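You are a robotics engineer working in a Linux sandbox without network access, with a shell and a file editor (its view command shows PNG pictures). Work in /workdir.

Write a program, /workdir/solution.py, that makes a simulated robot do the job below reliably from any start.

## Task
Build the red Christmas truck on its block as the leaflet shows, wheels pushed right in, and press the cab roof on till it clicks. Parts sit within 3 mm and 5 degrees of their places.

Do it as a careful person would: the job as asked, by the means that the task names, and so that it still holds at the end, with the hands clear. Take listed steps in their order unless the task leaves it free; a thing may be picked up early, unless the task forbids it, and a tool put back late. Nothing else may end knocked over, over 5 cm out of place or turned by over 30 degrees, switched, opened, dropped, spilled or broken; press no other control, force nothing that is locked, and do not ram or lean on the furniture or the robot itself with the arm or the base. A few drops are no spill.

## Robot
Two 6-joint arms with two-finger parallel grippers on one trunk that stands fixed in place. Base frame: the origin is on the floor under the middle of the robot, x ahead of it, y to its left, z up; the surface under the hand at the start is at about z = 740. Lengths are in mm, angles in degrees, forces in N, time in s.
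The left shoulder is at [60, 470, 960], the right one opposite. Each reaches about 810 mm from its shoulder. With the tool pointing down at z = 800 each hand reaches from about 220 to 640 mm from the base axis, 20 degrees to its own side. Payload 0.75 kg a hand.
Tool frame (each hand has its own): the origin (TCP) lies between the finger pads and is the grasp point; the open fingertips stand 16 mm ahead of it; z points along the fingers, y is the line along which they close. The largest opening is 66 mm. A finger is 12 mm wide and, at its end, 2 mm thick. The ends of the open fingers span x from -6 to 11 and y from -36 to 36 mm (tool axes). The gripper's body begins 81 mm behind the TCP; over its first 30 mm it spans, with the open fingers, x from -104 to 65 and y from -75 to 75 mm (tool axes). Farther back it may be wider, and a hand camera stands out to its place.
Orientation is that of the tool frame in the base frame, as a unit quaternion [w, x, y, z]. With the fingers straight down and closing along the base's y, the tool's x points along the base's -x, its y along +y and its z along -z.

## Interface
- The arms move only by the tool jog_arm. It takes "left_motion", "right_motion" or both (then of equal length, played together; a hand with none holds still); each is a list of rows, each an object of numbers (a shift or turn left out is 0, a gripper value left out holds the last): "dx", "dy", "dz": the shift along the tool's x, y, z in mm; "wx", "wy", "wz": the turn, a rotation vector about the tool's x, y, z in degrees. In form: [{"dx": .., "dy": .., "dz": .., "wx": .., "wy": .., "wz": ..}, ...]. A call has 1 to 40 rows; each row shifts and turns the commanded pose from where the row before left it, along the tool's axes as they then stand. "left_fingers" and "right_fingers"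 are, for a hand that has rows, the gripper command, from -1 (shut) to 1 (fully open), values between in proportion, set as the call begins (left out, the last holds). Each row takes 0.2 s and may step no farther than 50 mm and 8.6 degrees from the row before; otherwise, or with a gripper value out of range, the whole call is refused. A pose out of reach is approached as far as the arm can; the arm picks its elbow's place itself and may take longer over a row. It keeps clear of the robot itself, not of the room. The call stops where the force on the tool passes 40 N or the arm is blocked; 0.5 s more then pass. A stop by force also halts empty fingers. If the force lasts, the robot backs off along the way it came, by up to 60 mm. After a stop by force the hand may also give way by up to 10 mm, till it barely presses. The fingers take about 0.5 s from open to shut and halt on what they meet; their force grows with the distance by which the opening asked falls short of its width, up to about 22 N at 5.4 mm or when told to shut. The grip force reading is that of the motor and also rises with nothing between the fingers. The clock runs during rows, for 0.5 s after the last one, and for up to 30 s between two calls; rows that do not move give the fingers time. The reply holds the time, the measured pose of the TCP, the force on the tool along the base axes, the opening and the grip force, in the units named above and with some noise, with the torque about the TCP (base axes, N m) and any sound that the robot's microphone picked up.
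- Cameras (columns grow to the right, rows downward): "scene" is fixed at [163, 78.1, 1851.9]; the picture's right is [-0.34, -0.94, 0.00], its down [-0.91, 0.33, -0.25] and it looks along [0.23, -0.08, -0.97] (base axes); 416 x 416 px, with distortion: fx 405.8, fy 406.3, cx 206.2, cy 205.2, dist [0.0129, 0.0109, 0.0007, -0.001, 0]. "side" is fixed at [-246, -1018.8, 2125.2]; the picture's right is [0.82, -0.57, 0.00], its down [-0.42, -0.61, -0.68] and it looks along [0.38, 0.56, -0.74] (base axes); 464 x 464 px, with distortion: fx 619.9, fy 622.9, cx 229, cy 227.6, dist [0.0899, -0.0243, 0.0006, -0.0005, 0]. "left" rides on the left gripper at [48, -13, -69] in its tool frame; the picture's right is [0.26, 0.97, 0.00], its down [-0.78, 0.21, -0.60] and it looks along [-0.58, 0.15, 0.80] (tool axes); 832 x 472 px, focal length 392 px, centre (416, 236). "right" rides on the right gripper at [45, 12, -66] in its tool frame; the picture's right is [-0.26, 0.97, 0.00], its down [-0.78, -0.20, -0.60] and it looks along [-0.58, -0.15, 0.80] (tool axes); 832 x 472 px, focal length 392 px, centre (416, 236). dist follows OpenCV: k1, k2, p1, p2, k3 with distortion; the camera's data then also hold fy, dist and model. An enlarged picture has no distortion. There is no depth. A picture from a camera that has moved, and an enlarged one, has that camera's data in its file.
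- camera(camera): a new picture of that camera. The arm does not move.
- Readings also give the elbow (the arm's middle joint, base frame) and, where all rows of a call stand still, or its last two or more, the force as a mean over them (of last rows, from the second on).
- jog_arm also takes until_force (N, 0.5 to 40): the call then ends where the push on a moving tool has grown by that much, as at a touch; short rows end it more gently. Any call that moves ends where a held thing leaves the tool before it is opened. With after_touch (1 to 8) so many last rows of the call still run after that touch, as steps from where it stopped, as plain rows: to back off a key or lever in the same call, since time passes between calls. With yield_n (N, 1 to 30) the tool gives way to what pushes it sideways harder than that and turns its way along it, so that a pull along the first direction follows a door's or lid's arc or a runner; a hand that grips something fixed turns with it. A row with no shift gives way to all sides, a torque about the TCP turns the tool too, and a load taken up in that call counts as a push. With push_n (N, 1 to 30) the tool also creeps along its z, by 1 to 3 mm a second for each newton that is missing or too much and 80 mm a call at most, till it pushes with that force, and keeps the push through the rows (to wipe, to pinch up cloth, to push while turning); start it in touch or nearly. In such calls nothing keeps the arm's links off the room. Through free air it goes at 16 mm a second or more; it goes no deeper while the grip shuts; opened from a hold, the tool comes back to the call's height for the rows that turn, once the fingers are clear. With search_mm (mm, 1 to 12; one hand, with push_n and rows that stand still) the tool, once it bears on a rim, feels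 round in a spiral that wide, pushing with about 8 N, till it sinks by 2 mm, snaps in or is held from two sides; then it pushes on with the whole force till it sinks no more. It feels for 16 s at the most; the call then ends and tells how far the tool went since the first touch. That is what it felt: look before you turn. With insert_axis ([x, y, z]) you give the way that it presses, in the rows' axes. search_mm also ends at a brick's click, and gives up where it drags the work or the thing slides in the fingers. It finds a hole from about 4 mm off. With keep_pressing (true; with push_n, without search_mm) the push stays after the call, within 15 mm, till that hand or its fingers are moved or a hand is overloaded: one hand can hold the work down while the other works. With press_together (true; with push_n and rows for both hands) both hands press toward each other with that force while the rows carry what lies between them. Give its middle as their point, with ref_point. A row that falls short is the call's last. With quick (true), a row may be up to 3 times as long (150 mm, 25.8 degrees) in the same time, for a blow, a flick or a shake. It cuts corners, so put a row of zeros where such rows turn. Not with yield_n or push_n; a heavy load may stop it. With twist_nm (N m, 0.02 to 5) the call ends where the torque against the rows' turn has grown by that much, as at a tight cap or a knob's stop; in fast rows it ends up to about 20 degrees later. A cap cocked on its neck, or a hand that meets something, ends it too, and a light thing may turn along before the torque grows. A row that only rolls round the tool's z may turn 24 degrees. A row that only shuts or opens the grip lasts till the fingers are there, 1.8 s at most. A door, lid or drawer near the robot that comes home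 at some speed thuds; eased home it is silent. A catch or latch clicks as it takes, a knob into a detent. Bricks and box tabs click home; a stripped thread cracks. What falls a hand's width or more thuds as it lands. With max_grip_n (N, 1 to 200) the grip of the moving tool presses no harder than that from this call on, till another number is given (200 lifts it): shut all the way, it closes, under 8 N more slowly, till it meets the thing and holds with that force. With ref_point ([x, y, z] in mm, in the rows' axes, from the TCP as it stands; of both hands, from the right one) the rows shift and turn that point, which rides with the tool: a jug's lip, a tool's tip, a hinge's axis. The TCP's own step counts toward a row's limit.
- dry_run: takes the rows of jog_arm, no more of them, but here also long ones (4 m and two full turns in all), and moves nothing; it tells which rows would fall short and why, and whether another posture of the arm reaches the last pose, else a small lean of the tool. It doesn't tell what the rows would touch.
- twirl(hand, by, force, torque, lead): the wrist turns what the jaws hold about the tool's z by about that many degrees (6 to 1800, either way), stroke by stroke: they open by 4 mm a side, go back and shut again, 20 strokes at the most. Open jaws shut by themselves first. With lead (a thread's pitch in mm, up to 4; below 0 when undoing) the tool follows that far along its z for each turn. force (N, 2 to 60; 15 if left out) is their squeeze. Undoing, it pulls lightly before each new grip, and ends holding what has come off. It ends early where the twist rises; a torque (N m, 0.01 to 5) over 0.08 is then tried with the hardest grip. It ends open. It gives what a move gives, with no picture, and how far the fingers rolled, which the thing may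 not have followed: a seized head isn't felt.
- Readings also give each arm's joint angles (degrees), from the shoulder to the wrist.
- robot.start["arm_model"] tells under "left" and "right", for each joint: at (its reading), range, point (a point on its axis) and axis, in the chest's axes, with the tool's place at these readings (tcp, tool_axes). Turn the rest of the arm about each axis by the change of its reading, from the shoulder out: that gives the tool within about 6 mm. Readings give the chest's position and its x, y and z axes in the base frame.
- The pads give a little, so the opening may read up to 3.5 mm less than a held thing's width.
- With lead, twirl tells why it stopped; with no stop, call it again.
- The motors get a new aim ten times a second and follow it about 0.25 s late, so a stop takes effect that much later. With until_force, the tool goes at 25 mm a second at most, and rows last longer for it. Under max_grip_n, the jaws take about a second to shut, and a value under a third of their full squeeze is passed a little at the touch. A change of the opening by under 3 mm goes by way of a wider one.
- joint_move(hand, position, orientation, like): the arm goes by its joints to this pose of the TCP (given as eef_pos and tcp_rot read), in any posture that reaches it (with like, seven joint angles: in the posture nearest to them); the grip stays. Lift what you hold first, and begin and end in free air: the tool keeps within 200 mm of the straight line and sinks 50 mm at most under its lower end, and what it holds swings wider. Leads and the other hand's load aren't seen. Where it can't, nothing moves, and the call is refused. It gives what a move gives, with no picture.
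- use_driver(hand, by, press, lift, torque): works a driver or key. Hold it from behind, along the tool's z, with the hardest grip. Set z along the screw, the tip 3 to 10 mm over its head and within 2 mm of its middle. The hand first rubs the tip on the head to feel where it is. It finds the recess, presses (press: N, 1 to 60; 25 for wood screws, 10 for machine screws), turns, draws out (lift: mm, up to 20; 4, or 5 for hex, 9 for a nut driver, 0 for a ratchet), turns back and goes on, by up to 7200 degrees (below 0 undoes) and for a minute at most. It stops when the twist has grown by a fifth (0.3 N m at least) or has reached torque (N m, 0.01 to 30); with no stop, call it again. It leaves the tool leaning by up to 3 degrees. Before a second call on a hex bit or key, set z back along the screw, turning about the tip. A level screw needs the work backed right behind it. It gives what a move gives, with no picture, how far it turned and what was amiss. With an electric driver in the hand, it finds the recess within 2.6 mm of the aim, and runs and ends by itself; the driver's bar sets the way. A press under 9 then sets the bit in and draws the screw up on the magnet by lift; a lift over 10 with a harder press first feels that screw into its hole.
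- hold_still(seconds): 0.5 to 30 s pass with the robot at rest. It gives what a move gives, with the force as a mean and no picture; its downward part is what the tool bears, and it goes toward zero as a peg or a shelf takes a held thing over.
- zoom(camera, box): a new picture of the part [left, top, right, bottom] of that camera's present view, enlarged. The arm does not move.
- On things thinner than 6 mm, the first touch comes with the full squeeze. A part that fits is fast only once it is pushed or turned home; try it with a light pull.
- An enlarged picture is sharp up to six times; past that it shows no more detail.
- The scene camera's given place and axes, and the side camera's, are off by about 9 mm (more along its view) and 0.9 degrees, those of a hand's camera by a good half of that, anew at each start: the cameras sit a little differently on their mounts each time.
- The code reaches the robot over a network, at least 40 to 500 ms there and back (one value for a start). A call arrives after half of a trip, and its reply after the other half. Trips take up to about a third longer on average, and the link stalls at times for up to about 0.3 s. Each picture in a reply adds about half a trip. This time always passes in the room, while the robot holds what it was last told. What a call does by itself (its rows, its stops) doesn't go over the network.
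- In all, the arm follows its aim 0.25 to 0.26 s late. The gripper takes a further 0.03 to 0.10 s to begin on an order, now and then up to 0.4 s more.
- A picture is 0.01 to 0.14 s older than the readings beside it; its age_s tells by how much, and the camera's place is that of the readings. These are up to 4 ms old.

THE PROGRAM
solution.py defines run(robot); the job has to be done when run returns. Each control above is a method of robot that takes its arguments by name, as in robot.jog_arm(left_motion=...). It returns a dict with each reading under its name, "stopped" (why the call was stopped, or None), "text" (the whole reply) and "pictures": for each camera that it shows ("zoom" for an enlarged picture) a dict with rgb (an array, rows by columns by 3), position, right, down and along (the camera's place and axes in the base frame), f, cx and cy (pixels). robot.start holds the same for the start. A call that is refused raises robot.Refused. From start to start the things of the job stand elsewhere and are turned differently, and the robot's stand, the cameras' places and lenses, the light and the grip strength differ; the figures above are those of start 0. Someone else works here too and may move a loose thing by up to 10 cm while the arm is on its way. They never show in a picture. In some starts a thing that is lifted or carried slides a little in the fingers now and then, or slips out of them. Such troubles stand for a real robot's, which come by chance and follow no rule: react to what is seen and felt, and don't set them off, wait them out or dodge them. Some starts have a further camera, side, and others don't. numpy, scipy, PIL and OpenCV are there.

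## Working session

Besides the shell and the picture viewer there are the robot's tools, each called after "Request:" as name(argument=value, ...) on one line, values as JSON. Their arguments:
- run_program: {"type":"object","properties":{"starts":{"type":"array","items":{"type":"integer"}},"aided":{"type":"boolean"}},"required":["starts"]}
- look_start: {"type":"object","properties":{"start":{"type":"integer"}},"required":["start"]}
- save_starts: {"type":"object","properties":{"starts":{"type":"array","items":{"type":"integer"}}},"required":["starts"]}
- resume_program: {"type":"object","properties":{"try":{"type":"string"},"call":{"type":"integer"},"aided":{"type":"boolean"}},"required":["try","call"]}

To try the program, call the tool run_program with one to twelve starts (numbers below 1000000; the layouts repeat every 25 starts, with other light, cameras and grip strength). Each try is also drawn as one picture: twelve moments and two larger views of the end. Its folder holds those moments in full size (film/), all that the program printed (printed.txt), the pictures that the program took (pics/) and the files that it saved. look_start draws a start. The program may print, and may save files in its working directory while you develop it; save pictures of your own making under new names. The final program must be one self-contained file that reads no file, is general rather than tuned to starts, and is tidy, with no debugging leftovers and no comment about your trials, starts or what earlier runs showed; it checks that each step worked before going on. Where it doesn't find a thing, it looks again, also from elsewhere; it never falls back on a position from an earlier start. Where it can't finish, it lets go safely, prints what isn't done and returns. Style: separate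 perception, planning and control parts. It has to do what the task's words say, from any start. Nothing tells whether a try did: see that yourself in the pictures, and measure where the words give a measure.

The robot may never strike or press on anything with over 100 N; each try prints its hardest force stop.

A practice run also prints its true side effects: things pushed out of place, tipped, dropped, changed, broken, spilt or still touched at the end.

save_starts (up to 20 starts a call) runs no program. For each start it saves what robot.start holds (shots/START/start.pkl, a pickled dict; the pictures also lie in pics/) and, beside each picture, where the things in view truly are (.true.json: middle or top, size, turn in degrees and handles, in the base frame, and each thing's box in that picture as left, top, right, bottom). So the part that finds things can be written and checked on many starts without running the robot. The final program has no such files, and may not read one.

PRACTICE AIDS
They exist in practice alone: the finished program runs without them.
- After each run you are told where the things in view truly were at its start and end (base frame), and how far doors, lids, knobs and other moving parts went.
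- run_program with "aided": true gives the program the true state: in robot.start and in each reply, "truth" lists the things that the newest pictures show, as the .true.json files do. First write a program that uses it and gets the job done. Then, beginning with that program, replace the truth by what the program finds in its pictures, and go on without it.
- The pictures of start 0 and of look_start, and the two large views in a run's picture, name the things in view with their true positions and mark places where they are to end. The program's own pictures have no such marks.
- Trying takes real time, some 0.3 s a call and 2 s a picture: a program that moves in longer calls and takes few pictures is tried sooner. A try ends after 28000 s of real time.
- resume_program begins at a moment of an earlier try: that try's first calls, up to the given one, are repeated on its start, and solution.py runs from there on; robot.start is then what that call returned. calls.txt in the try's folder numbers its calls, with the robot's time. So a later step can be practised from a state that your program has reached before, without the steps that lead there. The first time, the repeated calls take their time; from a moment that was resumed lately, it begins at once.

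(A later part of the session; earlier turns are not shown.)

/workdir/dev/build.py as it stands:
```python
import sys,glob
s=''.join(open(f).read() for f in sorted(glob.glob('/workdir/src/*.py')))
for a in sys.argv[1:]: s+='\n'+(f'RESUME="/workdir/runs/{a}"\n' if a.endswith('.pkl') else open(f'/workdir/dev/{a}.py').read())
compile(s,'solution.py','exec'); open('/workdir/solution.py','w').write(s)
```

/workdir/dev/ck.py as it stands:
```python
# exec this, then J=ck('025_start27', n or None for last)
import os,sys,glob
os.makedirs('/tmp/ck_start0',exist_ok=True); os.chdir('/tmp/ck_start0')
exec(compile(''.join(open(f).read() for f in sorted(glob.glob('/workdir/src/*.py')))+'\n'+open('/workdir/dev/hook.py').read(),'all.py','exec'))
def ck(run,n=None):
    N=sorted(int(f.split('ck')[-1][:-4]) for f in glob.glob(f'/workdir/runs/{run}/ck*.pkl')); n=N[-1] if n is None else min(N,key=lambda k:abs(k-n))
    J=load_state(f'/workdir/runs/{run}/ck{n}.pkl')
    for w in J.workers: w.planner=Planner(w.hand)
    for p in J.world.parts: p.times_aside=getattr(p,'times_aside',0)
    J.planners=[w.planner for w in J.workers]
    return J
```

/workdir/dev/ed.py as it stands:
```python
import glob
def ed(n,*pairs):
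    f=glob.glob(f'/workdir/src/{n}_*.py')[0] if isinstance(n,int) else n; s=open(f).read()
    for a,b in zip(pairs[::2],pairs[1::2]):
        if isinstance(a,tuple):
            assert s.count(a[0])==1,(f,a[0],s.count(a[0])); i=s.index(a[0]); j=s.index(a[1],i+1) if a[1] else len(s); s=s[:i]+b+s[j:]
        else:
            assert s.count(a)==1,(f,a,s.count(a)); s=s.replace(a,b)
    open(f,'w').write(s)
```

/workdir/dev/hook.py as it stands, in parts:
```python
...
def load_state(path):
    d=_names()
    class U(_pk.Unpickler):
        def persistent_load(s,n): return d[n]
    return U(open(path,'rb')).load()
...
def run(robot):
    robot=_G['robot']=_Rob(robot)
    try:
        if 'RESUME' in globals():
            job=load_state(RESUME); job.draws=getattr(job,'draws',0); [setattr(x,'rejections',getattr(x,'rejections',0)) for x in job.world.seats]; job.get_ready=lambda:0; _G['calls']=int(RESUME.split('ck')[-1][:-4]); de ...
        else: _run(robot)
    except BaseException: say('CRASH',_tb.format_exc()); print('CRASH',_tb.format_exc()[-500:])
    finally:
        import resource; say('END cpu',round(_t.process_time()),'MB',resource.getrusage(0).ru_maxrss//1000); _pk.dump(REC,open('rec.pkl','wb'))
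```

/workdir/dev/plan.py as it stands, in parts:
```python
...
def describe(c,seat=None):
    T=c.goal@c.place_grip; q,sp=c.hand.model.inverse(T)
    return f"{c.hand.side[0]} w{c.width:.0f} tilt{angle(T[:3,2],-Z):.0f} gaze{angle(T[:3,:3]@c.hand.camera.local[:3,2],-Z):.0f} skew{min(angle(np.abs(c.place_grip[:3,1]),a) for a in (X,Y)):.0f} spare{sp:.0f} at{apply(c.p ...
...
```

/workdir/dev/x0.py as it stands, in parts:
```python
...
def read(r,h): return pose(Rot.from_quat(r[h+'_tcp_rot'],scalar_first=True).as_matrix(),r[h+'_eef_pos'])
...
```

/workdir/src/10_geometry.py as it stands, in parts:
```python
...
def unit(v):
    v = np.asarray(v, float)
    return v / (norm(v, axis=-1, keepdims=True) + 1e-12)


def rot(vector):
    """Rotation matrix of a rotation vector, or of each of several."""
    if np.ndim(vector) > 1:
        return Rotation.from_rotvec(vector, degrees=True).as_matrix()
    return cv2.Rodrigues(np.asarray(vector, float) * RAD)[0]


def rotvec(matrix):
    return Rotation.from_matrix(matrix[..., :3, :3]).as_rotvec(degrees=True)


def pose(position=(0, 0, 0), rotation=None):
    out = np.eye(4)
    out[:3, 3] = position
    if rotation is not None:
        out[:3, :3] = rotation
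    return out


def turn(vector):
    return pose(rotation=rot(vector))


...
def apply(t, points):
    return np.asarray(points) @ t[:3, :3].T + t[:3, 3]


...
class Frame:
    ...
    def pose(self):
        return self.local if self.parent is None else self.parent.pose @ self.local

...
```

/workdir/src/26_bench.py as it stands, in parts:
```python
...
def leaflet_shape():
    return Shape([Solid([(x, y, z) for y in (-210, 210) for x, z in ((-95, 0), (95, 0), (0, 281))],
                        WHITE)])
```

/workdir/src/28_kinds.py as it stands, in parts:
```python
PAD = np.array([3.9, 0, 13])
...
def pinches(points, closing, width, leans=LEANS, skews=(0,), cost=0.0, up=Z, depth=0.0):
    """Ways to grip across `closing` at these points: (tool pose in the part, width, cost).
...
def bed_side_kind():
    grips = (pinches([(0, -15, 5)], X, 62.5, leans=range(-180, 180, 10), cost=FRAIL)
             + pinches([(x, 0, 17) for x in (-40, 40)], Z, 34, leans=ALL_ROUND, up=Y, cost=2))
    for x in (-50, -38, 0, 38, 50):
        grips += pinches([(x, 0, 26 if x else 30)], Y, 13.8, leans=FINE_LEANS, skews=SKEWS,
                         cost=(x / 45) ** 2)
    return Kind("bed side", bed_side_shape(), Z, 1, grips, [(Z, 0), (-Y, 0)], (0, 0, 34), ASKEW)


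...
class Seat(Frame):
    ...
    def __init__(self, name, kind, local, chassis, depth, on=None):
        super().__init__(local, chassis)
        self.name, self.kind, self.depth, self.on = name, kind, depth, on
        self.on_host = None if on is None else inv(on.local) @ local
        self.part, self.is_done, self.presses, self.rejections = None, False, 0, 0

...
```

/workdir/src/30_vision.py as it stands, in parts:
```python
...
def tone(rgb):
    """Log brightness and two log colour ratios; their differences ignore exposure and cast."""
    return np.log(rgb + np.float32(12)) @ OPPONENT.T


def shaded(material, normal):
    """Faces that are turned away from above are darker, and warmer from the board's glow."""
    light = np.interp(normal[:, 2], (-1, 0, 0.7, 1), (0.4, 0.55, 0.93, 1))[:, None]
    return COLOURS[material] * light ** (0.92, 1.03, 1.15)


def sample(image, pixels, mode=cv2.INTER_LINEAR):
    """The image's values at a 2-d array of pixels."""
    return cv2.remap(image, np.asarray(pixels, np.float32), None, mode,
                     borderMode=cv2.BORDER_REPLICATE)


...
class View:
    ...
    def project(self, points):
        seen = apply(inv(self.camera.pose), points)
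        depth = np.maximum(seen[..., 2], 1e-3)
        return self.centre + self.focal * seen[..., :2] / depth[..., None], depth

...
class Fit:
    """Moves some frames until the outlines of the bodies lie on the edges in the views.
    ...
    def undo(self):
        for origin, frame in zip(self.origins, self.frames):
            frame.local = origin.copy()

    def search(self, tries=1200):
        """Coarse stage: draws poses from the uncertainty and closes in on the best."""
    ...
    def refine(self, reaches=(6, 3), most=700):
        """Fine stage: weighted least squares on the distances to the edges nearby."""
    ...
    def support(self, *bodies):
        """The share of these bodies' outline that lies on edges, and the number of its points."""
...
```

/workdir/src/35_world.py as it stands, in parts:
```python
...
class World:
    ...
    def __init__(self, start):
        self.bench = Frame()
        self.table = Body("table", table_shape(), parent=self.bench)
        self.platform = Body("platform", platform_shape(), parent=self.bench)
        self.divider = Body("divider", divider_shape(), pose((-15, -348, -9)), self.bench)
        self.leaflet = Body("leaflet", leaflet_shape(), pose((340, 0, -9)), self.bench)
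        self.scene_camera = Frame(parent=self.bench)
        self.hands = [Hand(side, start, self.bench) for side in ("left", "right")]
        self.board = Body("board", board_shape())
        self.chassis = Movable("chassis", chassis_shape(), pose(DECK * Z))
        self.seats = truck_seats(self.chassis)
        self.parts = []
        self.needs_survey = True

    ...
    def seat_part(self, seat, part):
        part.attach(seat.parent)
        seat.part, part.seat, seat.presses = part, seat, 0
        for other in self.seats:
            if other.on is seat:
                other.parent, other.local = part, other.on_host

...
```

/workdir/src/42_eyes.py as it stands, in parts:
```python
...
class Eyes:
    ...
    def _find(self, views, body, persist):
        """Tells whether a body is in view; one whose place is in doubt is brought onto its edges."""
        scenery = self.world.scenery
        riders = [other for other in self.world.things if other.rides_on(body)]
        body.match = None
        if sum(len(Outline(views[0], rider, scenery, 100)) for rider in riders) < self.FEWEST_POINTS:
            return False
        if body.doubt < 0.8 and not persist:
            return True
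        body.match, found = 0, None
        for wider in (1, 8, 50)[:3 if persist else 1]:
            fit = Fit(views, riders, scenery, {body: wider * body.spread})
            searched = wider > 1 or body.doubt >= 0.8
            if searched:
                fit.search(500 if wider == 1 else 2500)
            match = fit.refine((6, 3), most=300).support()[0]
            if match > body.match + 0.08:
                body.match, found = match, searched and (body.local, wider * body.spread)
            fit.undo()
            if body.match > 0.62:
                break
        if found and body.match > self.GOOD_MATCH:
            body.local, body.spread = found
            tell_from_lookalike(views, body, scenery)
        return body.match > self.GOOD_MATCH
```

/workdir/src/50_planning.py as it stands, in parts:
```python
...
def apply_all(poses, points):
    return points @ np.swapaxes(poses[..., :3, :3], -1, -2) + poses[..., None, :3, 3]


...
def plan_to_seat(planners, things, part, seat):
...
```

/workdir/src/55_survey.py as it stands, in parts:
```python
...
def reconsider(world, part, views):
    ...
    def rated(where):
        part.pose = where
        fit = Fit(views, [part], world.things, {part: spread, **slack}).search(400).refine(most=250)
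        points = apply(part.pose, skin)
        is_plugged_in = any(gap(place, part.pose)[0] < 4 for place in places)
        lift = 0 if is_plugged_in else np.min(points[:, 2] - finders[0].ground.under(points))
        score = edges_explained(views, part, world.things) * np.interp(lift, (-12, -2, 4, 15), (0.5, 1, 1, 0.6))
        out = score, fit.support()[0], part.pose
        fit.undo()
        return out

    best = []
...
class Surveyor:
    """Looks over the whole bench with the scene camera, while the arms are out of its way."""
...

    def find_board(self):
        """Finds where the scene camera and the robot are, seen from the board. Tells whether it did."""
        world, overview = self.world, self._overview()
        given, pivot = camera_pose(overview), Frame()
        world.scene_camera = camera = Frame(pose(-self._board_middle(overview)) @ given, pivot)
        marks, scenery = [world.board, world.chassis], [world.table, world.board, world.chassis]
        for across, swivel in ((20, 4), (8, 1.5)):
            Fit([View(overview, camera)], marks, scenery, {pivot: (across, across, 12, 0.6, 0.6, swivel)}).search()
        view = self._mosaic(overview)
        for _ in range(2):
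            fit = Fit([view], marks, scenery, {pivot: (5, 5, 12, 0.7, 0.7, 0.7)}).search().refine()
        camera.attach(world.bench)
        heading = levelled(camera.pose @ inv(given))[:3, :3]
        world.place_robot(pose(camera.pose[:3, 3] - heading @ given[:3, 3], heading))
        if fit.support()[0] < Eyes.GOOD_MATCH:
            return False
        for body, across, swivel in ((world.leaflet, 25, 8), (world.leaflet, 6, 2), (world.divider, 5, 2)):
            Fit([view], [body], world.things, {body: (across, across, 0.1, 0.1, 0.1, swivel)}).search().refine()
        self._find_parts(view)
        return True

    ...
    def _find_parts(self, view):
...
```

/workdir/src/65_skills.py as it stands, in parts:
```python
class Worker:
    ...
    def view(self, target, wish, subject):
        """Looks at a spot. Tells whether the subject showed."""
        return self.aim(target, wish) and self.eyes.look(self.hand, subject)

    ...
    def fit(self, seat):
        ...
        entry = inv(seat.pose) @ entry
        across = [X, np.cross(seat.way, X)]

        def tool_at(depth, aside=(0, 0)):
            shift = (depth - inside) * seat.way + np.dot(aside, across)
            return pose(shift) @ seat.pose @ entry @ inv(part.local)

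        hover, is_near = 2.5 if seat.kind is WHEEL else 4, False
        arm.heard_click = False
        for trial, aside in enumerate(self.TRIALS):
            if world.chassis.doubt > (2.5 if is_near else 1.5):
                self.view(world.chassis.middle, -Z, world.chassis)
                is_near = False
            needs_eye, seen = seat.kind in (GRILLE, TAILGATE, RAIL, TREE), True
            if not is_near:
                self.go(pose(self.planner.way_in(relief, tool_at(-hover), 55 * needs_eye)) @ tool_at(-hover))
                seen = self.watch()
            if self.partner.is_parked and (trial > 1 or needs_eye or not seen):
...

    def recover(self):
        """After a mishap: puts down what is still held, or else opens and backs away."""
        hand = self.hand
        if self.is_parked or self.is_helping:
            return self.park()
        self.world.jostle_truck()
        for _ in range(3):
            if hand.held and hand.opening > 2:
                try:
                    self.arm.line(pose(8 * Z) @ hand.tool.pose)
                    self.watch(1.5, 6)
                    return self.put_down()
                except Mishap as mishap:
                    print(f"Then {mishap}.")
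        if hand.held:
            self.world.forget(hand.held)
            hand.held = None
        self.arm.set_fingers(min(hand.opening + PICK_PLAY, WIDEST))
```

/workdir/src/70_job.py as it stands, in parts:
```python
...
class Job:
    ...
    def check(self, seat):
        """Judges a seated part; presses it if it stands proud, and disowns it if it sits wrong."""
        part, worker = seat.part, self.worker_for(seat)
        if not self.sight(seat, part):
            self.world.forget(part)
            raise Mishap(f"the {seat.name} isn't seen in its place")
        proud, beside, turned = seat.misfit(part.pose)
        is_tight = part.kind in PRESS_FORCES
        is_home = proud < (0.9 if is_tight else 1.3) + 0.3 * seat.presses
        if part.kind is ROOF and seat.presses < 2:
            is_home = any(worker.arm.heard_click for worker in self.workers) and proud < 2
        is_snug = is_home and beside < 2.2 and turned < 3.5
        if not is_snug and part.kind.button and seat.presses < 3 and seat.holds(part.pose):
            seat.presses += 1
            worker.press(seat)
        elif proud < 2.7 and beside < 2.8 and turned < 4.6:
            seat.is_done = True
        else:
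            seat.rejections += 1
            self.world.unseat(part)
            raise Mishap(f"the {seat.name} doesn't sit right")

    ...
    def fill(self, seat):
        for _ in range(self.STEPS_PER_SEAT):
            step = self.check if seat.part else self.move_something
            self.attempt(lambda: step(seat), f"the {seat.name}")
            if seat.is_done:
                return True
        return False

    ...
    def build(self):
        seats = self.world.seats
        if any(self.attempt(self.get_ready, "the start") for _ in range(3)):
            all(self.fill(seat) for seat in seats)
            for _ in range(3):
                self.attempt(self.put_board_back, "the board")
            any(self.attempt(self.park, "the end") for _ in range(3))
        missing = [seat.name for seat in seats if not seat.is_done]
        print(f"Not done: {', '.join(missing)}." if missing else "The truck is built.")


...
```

View /tmp/a.png

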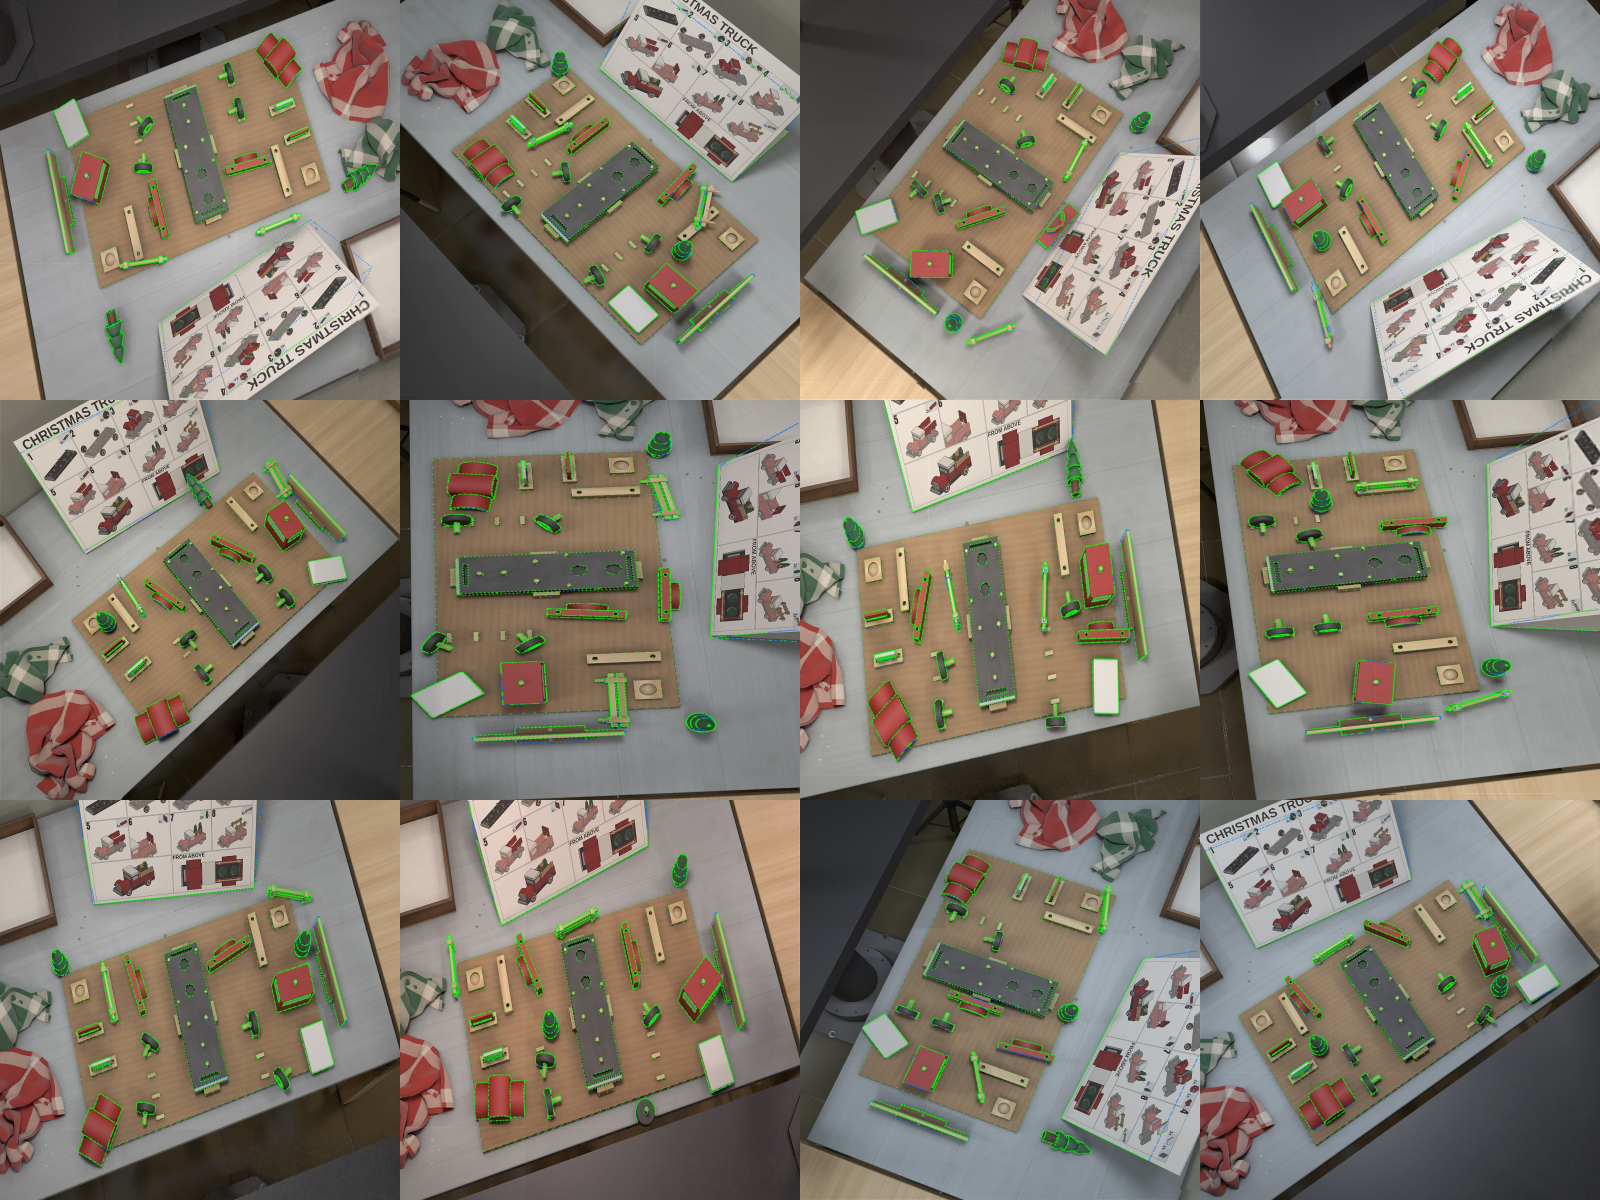

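```bash
cd /workdir && sed -n 1,40p src/30_vision.py; grep -n "WHITE" src/20_solids.py; ls runs/*/d.pkl runs/*/sv0.pkl | tr '\n' ' '; cat > /tmp/t.py <<'E'
exec(open('/workdir/dev/ck.py').read())
for f in sorted(glob.glob('/workdir/runs/027*/sv0.pkl')):
    W,v=load_state(f); L=W.leaflet.pose
    a=sample(v.rgb,v.project(apply(L,np.array([(-92,y,6) for y in range(-180,180,10)])))[0]); b=sample(v.rgb,v.project(apply(L,np.array([(-105,y,0) for y in range(-180,180,10)])))[0])
    print(np.median(a,0),np.median(b,0),(tone(np.median(a,0))-tone(np.median(b,0)))*100)
print(100*(tone(shaded([WHITE],np.array([[-.95,0,.32]])))-tone(shaded([TABLE],np.array([Z])))))
E
python /tmp/t.py
```

```text
# ======================================================================================
# Perception: fitting the shapes to pictures
# ======================================================================================

OPPONENT = np.array([(0.25, 0.35, 0.15), (1.6, -1.6, 0), (0, 1.5, -1.5)], np.float32)


def tone(rgb):
    """Log brightness and two log colour ratios; their differences ignore exposure and cast."""
    return np.log(rgb + np.float32(12)) @ OPPONENT.T


def shaded(material, normal):
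    """Faces that are turned away from above are darker, and warmer from the board's glow."""
    light = np.interp(normal[:, 2], (-1, 0, 0.7, 1), (0.4, 0.55, 0.93, 1))[:, None]
    return COLOURS[material] * light ** (0.92, 1.03, 1.15)


def sample(image, pixels, mode=cv2.INTER_LINEAR):
    """The image's values at a 2-d array of pixels."""
    return cv2.remap(image, np.asarray(pixels, np.float32), None, mode,
                     borderMode=cv2.BORDER_REPLICATE)


def camera_pose(picture):
    axes = np.stack([picture["right"], picture["down"], picture["along"]], 1)
    return pose(picture["position"], squared_up(axes))


class View:
    """A picture without distortion, and the frame of the camera that took it."""

    def __init__(self, picture, camera):
        self.camera, self.screens = camera, []
        self.rgb = picture["rgb"]
        self.focal = np.array([picture["f"], picture.get("fy", picture["f"])])
        self.centre = np.array([picture["cx"], picture["cy"]]) - 0.5
        self.size = np.array(self.rgb.shape[1::-1])
7:(UNKNOWN, ROBOT, TABLE, BOARD, WOOD, SLATE, TYRE, HOLE, RED, GREEN, BARK, WHITE, GLASS,
runs/005_start0/d.pkl runs/005_start11/d.pkl runs/005_start2/d.pkl runs/005_start3/d.pkl runs/006_start10/d.pkl runs/006_start3/d.pkl runs/008_start10/d.pkl runs/008_start5/d.pkl runs/009_start10/d.pkl runs/027_start54/sv0.pkl runs/027_start56/sv0.pkl runs/027_start57/sv0.pkl runs/027_start66/sv0.pkl runs/027_start70/sv0.pkl runs/027_start72/sv0.pkl Traceback (most recent call last):
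  File "/tmp/t.py", line 4, in <module>
    a=sample(v.rgb,v.project(apply(L,np.array([(-92,y,6) for y in range(-180,180,10)])))[0]); b=sample(v.rgb,v.project(apply(L,np.array([(-105,y,0) for y in range(-180,180,10)])))[0])
  File "all.py", line 771, in sample
cv2.error: OpenCV(4.12.0) /io/opencv/modules/imgproc/src/imgwarp.cpp:1821: error: (-215:Assertion failed) ((map1.type() == CV_32FC2 || map1.type() == CV_16SC2) && map2.empty()) || (map1.type() == CV_32FC1 && map2.type() == CV_32FC1) in function 'remap'
```

```bash
cd /workdir && python - <<'E'
exec(open('/workdir/dev/ed.py').read())
ed(55,('        for body, across, swivel in ((world.leaflet','        self._find_parts(view)\n        return True'),
'''        Fit([view], [world.divider], world.things, {world.divider: (5, 5, 0.1, 0.1, 0.1, 2)}).search().refine()
        self._find_leaflet(view)
''','    def find_board(self):','''    def _find_leaflet(self, view):
        """Moves the leaflet to where its blank margin is brighter and warmer than the table about it."""
        leaflet, tones = self.world.leaflet, view.tones(1.5)
        depth, width, height = leaflet.shape.high
        slope = unit((depth, 0, height))
        rim = [(y * Y - depth * X, slope) for y in np.linspace(-width, width, 40)]
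        rim += [(side * width * Y - depth * X + up * slope, -side * Y) for side in (1, -1) for up in range(0, 150, 10)]
        points, inward = map(np.array, zip(*rim))
        for step, band in ((6, 5), (1, 2.5)):
            poses = np.array([pose((x, y, 0)) @ leaflet.pose @ turn(yaw / 4 * Z)
                              for x, y, yaw in itertools.product(step * np.arange(-10, 11), repeat=3)])
            inner, outer = (sample(tones, view.project(apply_all(poses, points + sign * band * inward))[0])
                            for sign in (1, -1))
            contrast = (inner - outer).sum(-1)
            is_pale = np.abs(inner - np.median(outer, (0, 1)))[..., 1:].sum(-1) < 0.5
            leaflet.pose = poses[np.sum(np.clip(contrast, -0.1, 0.25) * is_pale, 1).argmax()]

    def find_board(self):''')
ed(28,'''    for x in (-50, -38, 0, 38, 50):
''','''    for out in rot(np.outer((0, -30, 30, -50, 50), Y)) @ Z:
        grips += pinches([31 * out + (0, -17, -10)], out, 6.5, leans=range(-50, 51, 10), up=-Y, cost=4)
    for x in (-50, -38, 0, 38, 50):
''')
E
cat > /tmp/t.py <<'E'
exec(open('/workdir/dev/ck.py').read()); ims=[]
for f in sorted(glob.glob('/workdir/runs/027*/sv0.pkl')):
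    W,v=load_state(f); L=W.leaflet.pose; W.leaflet.pose=pose((340,0,-9)); t=_t.time(); Surveyor(None,W)._find_leaflet(v); M=W.leaflet.pose; print(L[:2,3],rotvec(L)[2].round(1),M[:2,3],rotvec(M)[2].round(1),round(_t.time()-t,1))
    im=v.rgb.copy(); cv2.polylines(im,[v.project(apply(M,np.array([(0,210,281),(-95,210,0),(-95,-210,0),(0,-210,281)])))[0].round().astype(int)],False,(0,255,0),1)
    c=v.project(apply(M,(-70,0,80)))[0].astype(int); im=np.pad(im,((400,400),(400,400),(0,0)))[c[1]+60:c[1]+740,c[0]+60:c[0]+740]; ims.append(cv2.resize(im,(430,430),interpolation=cv2.INTER_AREA))
cv2.imwrite('/tmp/a.png',np.vstack([np.hstack(ims[:3]),np.hstack(ims[3:])])[...,::-1])
J=ck('026_start43',400); W=J.world; W.leaflet.local=pose(-15*X)@W.leaflet.local
seat=[s for s in W.seats if not s.is_done][0]; p=[p for p in W.loose if p.kind is BED_SIDE][0]; p.failed_grips=[]
t=_t.time(); c,C=plan_to_seat(J.planners,W.things,p,seat); print(c,_t.time()-t,*[f'{k.cost:.0f} '+describe(k,None)+str(k.goal[2,:3]) for k in C],sep='\n')
E
python /tmp/t.py
```

```text
[343. -37.] 7.3 [345. -35.] 7.5 0.6
[359.2  20.1] -11.3 [358.  16.] -11.2 0.5
[345.3 -38.1] -11.6 [348. -36.] -11.5 0.5
[350.6 -11.9] 9.1 [352.  -9.] 9.2 0.5
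[358.8 -41.8] -4.9 [359. -42.] -5.0 0.5
[357.2 -36.7] -9.2 [360. -35.] -8.8 0.5
50.24469470977783
2.499704360961914
42 r w6 tilt40 gaze10 skew40 spare29 at[ 24. -17.  10.][ 0. -1.  0.]
26 r w6 tilt61 gaze33 skew40 spare14 at[ 24. -17.  10.][0. 0. 1.]
```

View /tmp/a.png

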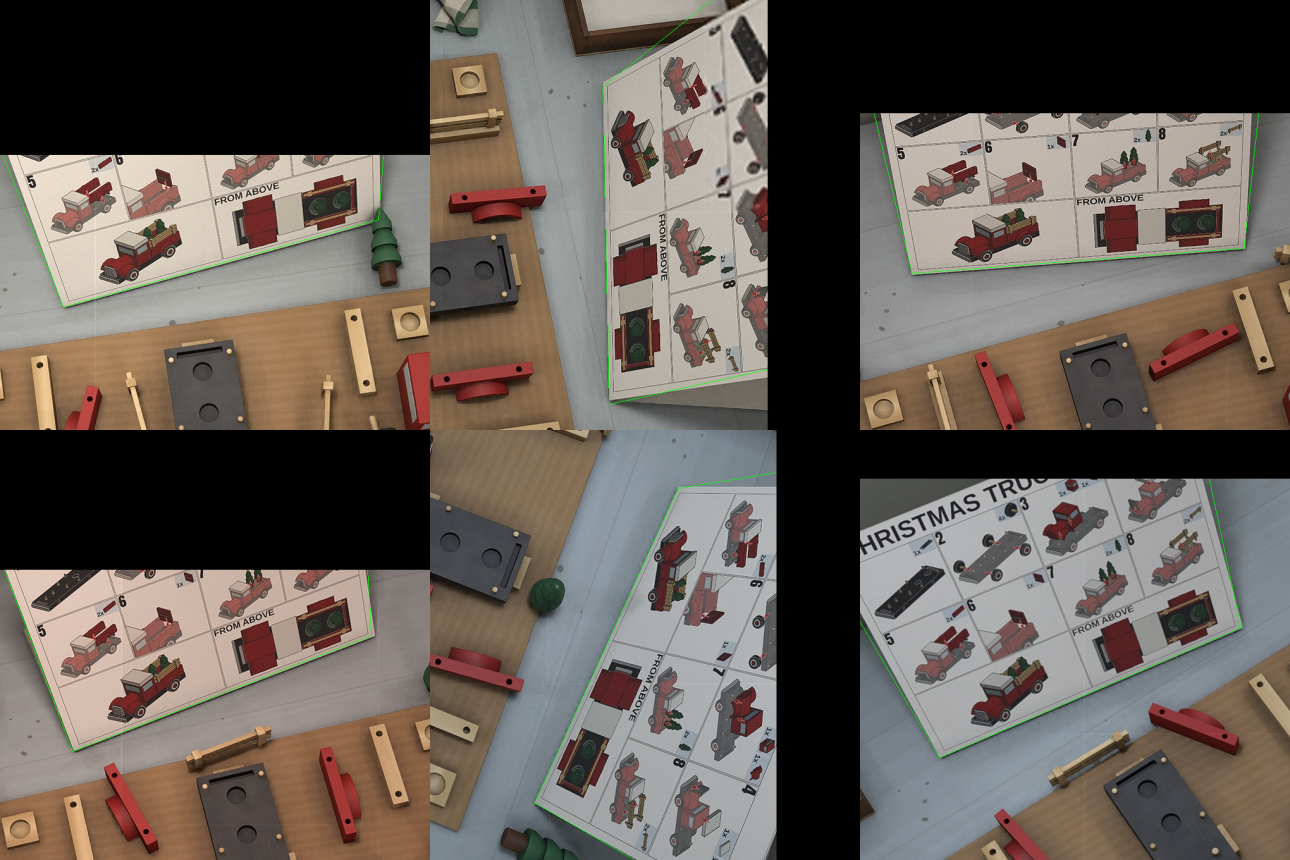

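```bash
cd /workdir && sed -i 's/up=-Y, cost=4)/up=-Y, cost=FRAIL)/' src/28_kinds.py && cat > /tmp/t.py <<'E'
exec(open('/workdir/dev/ck.py').read()); S=0; D=np.arange(80,170,4)
for f in sorted(glob.glob('/workdir/runs/027*/sv0.pkl')):
    W,v=load_state(f); W.leaflet.pose=pose((340,0,-9)); Surveyor(None,W)._find_leaflet(v); M=W.leaflet.pose; T=v.tones(1)
    P=lambda w:np.array([[(-95+d*z/281,s*w,z) for z in range(60,200,4) for s in(1,-1)] for d in D])
    S=S+np.clip((sample(T,v.project(apply(M,P(208)))[0])-sample(T,v.project(apply(M,P(212)))[0]))[...,0],-.1,.2).sum(1)
print(D,S.round())
E
python /tmp/t.py
```

```text
[ 80  84  88  92  96 100 104 108 112 116 120 124 128 132 136 140 144 148 152 156 160 164 168] [15. 19. 24. 28. 33. 37. 39. 43. 46. 51. 55. 60. 64. 67. 67. 68. 68. 67. 64. 56. 45. 40. 39.]
```

```bash
cd /workdir && python - <<'E'
exec(open('/workdir/dev/ed.py').read())
ed(26,'((-95, 0), (95, 0), (0, 281))','((-130, 0), (130, 0), (0, 290))')
ed(35,'pose((340, 0, -9))','pose((375, 0, -9))')
E
for r in 027_start54 027_start56 027_start66 027_start72; do grep -A14 "== grille" runs/$r/log.txt | grep -E "==|pick|watch" | cut -c1-110; done | head -20; grep -B1 "check grille" runs/027_start{54,56,66}/log.txt | grep " L" | cut -c1-60
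```

```text
 747.5 == grille 0.4s grille [-24. 245. 24.] cost 12 l w46 tilt40 gaze76 skew0 spare28 at[ 0. 0. 38.] short5/0
 760.3  L71 pick b0.69 t0.7 c0.68/0.5 True 0.77/0.7 [-0.3 0.2 0.2 0.5 0.4 -0.1]
 763.9  L72 pick b0.68 t0.5 c0.79/0.6 True 0.78/0.6 [-0.2 -0. -0.1 0. 0.2 -0.1]
 775.9  L73 watch b0.78 t0.7 c0.77/0.6 True 0.74/0.4 [-0.3 0.3 -0.1 0.4 0.5 -0.1]
 781.6  L74 watch b0.75 t0.2 c0.00/1.2 True 0.77/0.4 [ 0. -0.1 0.1 -0.1 -0.2 -0.1]
 797.7  L76 watch b0.79 t0.5 c0.72/0.4 True 0.79/1.2 [-0.2 -0.4 -0.1 -0.5 0.4 -0. ]
 797.7  L77 watch b0.75 t0.6 c0.60/0.4 
 818.6  L78 watch b0.80 t0.4 c0.71/0.4 False 0.00/1.8 [-0. 0. -0. -0. -0. 0.]
 629.6 == grille 0.5s grille [-24. 246. 24.] cost 13 l w46 tilt10 gaze27 skew0 spare28 at[ 0. 0. 38.] short5/0
 644.8  L75 pick b0.79 t0.9 c0.54/0.5 True 0.77/0.7 [-0.4 -0.2 0.1 0.1 1. 0.2]
 647.3  L76 pick b0.82 t0.9 c0.00/0.5 True 0.77/0.5 [-0.1 -0.1 0.3 -0.2 -0.1 0.1]
 655.6  L77 watch b0.82 t0.9 c0.00/0.5 True 0.79/0.4 [ 0.1 -0. -0. 0.2 -0.4 -0.3]
 660.3  L78 watch b0.81 t0.6 c0.82/0.4 True 0.82/0.4 [ 0.3 0.1 -0.4 0.2 -0.6 -0. ]
 673.5  L80 watch b0.79 t0.4 c0.73/0.4 True 0.85/1.1 [-0.3 -0.5 -0.1 -0.5 0.2 0.1]
 673.5  L81 watch b0.82 t0.5 c0.80/0.4 
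 567.9 == grille 0.4s grille [-25. 245. 24.] cost 10 l w46 tilt30 gaze10 skew0 spare29 at[ 0. 0. 38.] short5/0
 583.3  L67 pick b0.71 t0.2 c0.00/0.4 True 0.75/0.6 [-0.3 0.1 0.1 0.5 0.7 0.1]
 586.0  L68 pick b0.76 t0.2 c0.00/0.4 True 0.73/0.6 [ 0.2 0.1 -0.2 -0. -0.5 -0.1]
 596.2  L69 watch b0.72 t0.1 c0.00/0.4 True 0.68/1.6 [-0.1 2.1 -0.9 2.7 1. 0.6]
 601.0  L70 watch b0.79 t0.3 c0.70/0.4 True 0.80/1.6 [ 1.5 -0.5 -0.3 -0.7 -1.5 -0.4]
runs/027_start54/log.txt- 836.3  L80 view b0.66 t0.4 c0.65/0
runs/027_start54/log.txt- 856.9  L82 view b0.67 t0.4 c0.66/0
runs/027_start56/log.txt- 706.2  L84 view b0.78 t0.1 c0.71/0
runs/027_start56/log.txt- 722.9  L86 view b0.78 t0.2 c0.70/0
runs/027_start66/log.txt- 649.2  L76 view b0.69 t0.2 c0.71/0
runs/027_start66/log.txt- 673.4  L78 view b0.66 t0.5 c0.71/0
```

```bash
cd /workdir && python - <<'E'
exec(open('/workdir/dev/ed.py').read())
ed(70,'(0.9 if is_tight else 1.3)','(0.9 if is_tight else 1.7)',
'''        if part.kind is ROOF and seat.presses < 2:
            is_home = any(worker.arm.heard_click for worker in self.workers) and proud < 2
''','''        if part.kind is ROOF and seat.presses < 2:
            seat.has_clicked |= any(worker.arm.heard_click for worker in self.workers)
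            is_home = seat.has_clicked and proud < 2
''',
'''            all(self.fill(seat) for seat in seats)
''','''            if all(self.fill(seat) for seat in seats):
                self.check_again()
''',
'''    def recover(self):
''','''    def check_again(self):
        """Later work may have loosened what was fitted earlier."""
        for seat in sorted(self.world.seats, key=lambda seat: seat.pose[1, 3] > 20):
            if seat.kind is not CAB:
                seat.is_done, seat.presses = False, 0
                self.fill(seat)

    def recover(self):
''')
ed(28,'self.part, self.is_done, self.presses, self.rejections = None, False, 0, 0','''self.part, self.is_done, self.has_clicked = None, False, False
        self.presses = self.rejections = 0''')
ed(35,'seat.part, part.seat, seat.presses = part, seat, 0','seat.part, part.seat, seat.presses, seat.has_clicked = part, seat, 0, False')
ed(65,'        arm.heard_click = False\n','        arm.heard_click = self.partner.arm.heard_click = False\n')
ed(42,'''        body.match, found = 0, None
        for wider in (1, 8, 50)[:3 if persist else 1]:
            fit = Fit(views, riders, scenery, {body: wider * body.spread})
''','''        body.match, found, before = 0, None, body.local
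        tries = [(1, 0), (8, 0), (50, 0)][:3 if persist else 1]
        if persist and any(body is hand.held for hand in self.world.hands):
            tries += [(8, side * swung) for swung in range(15, 91, 15) for side in (1, -1)]
        for wider, swung in tries:
            body.local = pose(PAD, rot(swung * Y)) @ pose(-PAD) @ before
            fit = Fit(views, riders, scenery, {body: wider * body.spread})
''','''            match = fit.refine((6, 3), most=300).support()[0]
            if match > body.match + 0.08:
''','''            match, count = fit.refine((6, 3), most=300).support()
            if match > max(body.match + 0.08, 0.6 * bool(swung)) and count >= self.FEWEST_POINTS:
''','''            fit.undo()
            if body.match > 0.62:
''','''            body.local = before
            if body.match > (0.62 if wider < 50 else 0.48):
''')
ed('/workdir/dev/hook.py',"[setattr(x,'rejections',getattr(x,'rejections',0)) for x in job.world.seats];","[setattr(x,n,getattr(x,n,0)) for x in job.world.seats for n in('rejections','has_clicked')];")
E
python dev/build.py hook truthsurvey && python dev/fake.py 18 2>&1 | tail -n 26 | cut -c1-120 | grep -v "short"; tail -1 /tmp/fake_start18/log.txt; python dev/build.py hook
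```

```text
  File "/workdir/solution.py", line 2819, in move_something
    self.locate(seat.kind)
    ~~~~~~~~~~~^^^^^^^^^^^
  File "/workdir/solution.py", line 2761, in locate
    Finder(world, self.eyes.last_view).find(kind)
    ~~~~~~^^^^^^^^^^^^^^^^^^^^^^^^^^^^
  File "/workdir/solution.py", line 1840, in __init__
    self.eye = view.camera.pose[:3, 3]
               ^^^^^^^^^^^
AttributeError: 'NoneType' object has no attribute 'camera'

133
 197.8 == rear right wheel 0.4s bed side [ 34. -119. 17.] cost 0 r w14 tilt10 gaze46 skew0 spare23 at[ 0. 0. 30.]
 464.1 PRESS roof
 573.0 == left bed side 1.1s bed side [ -0. -180. 16.] cost 13 l w14 tilt30 gaze14 skew5 spare28 at[-50. 0. 26.]
 678.8 END cpu 14 MB 191

 678.8 END cpu 14 MB 191
```

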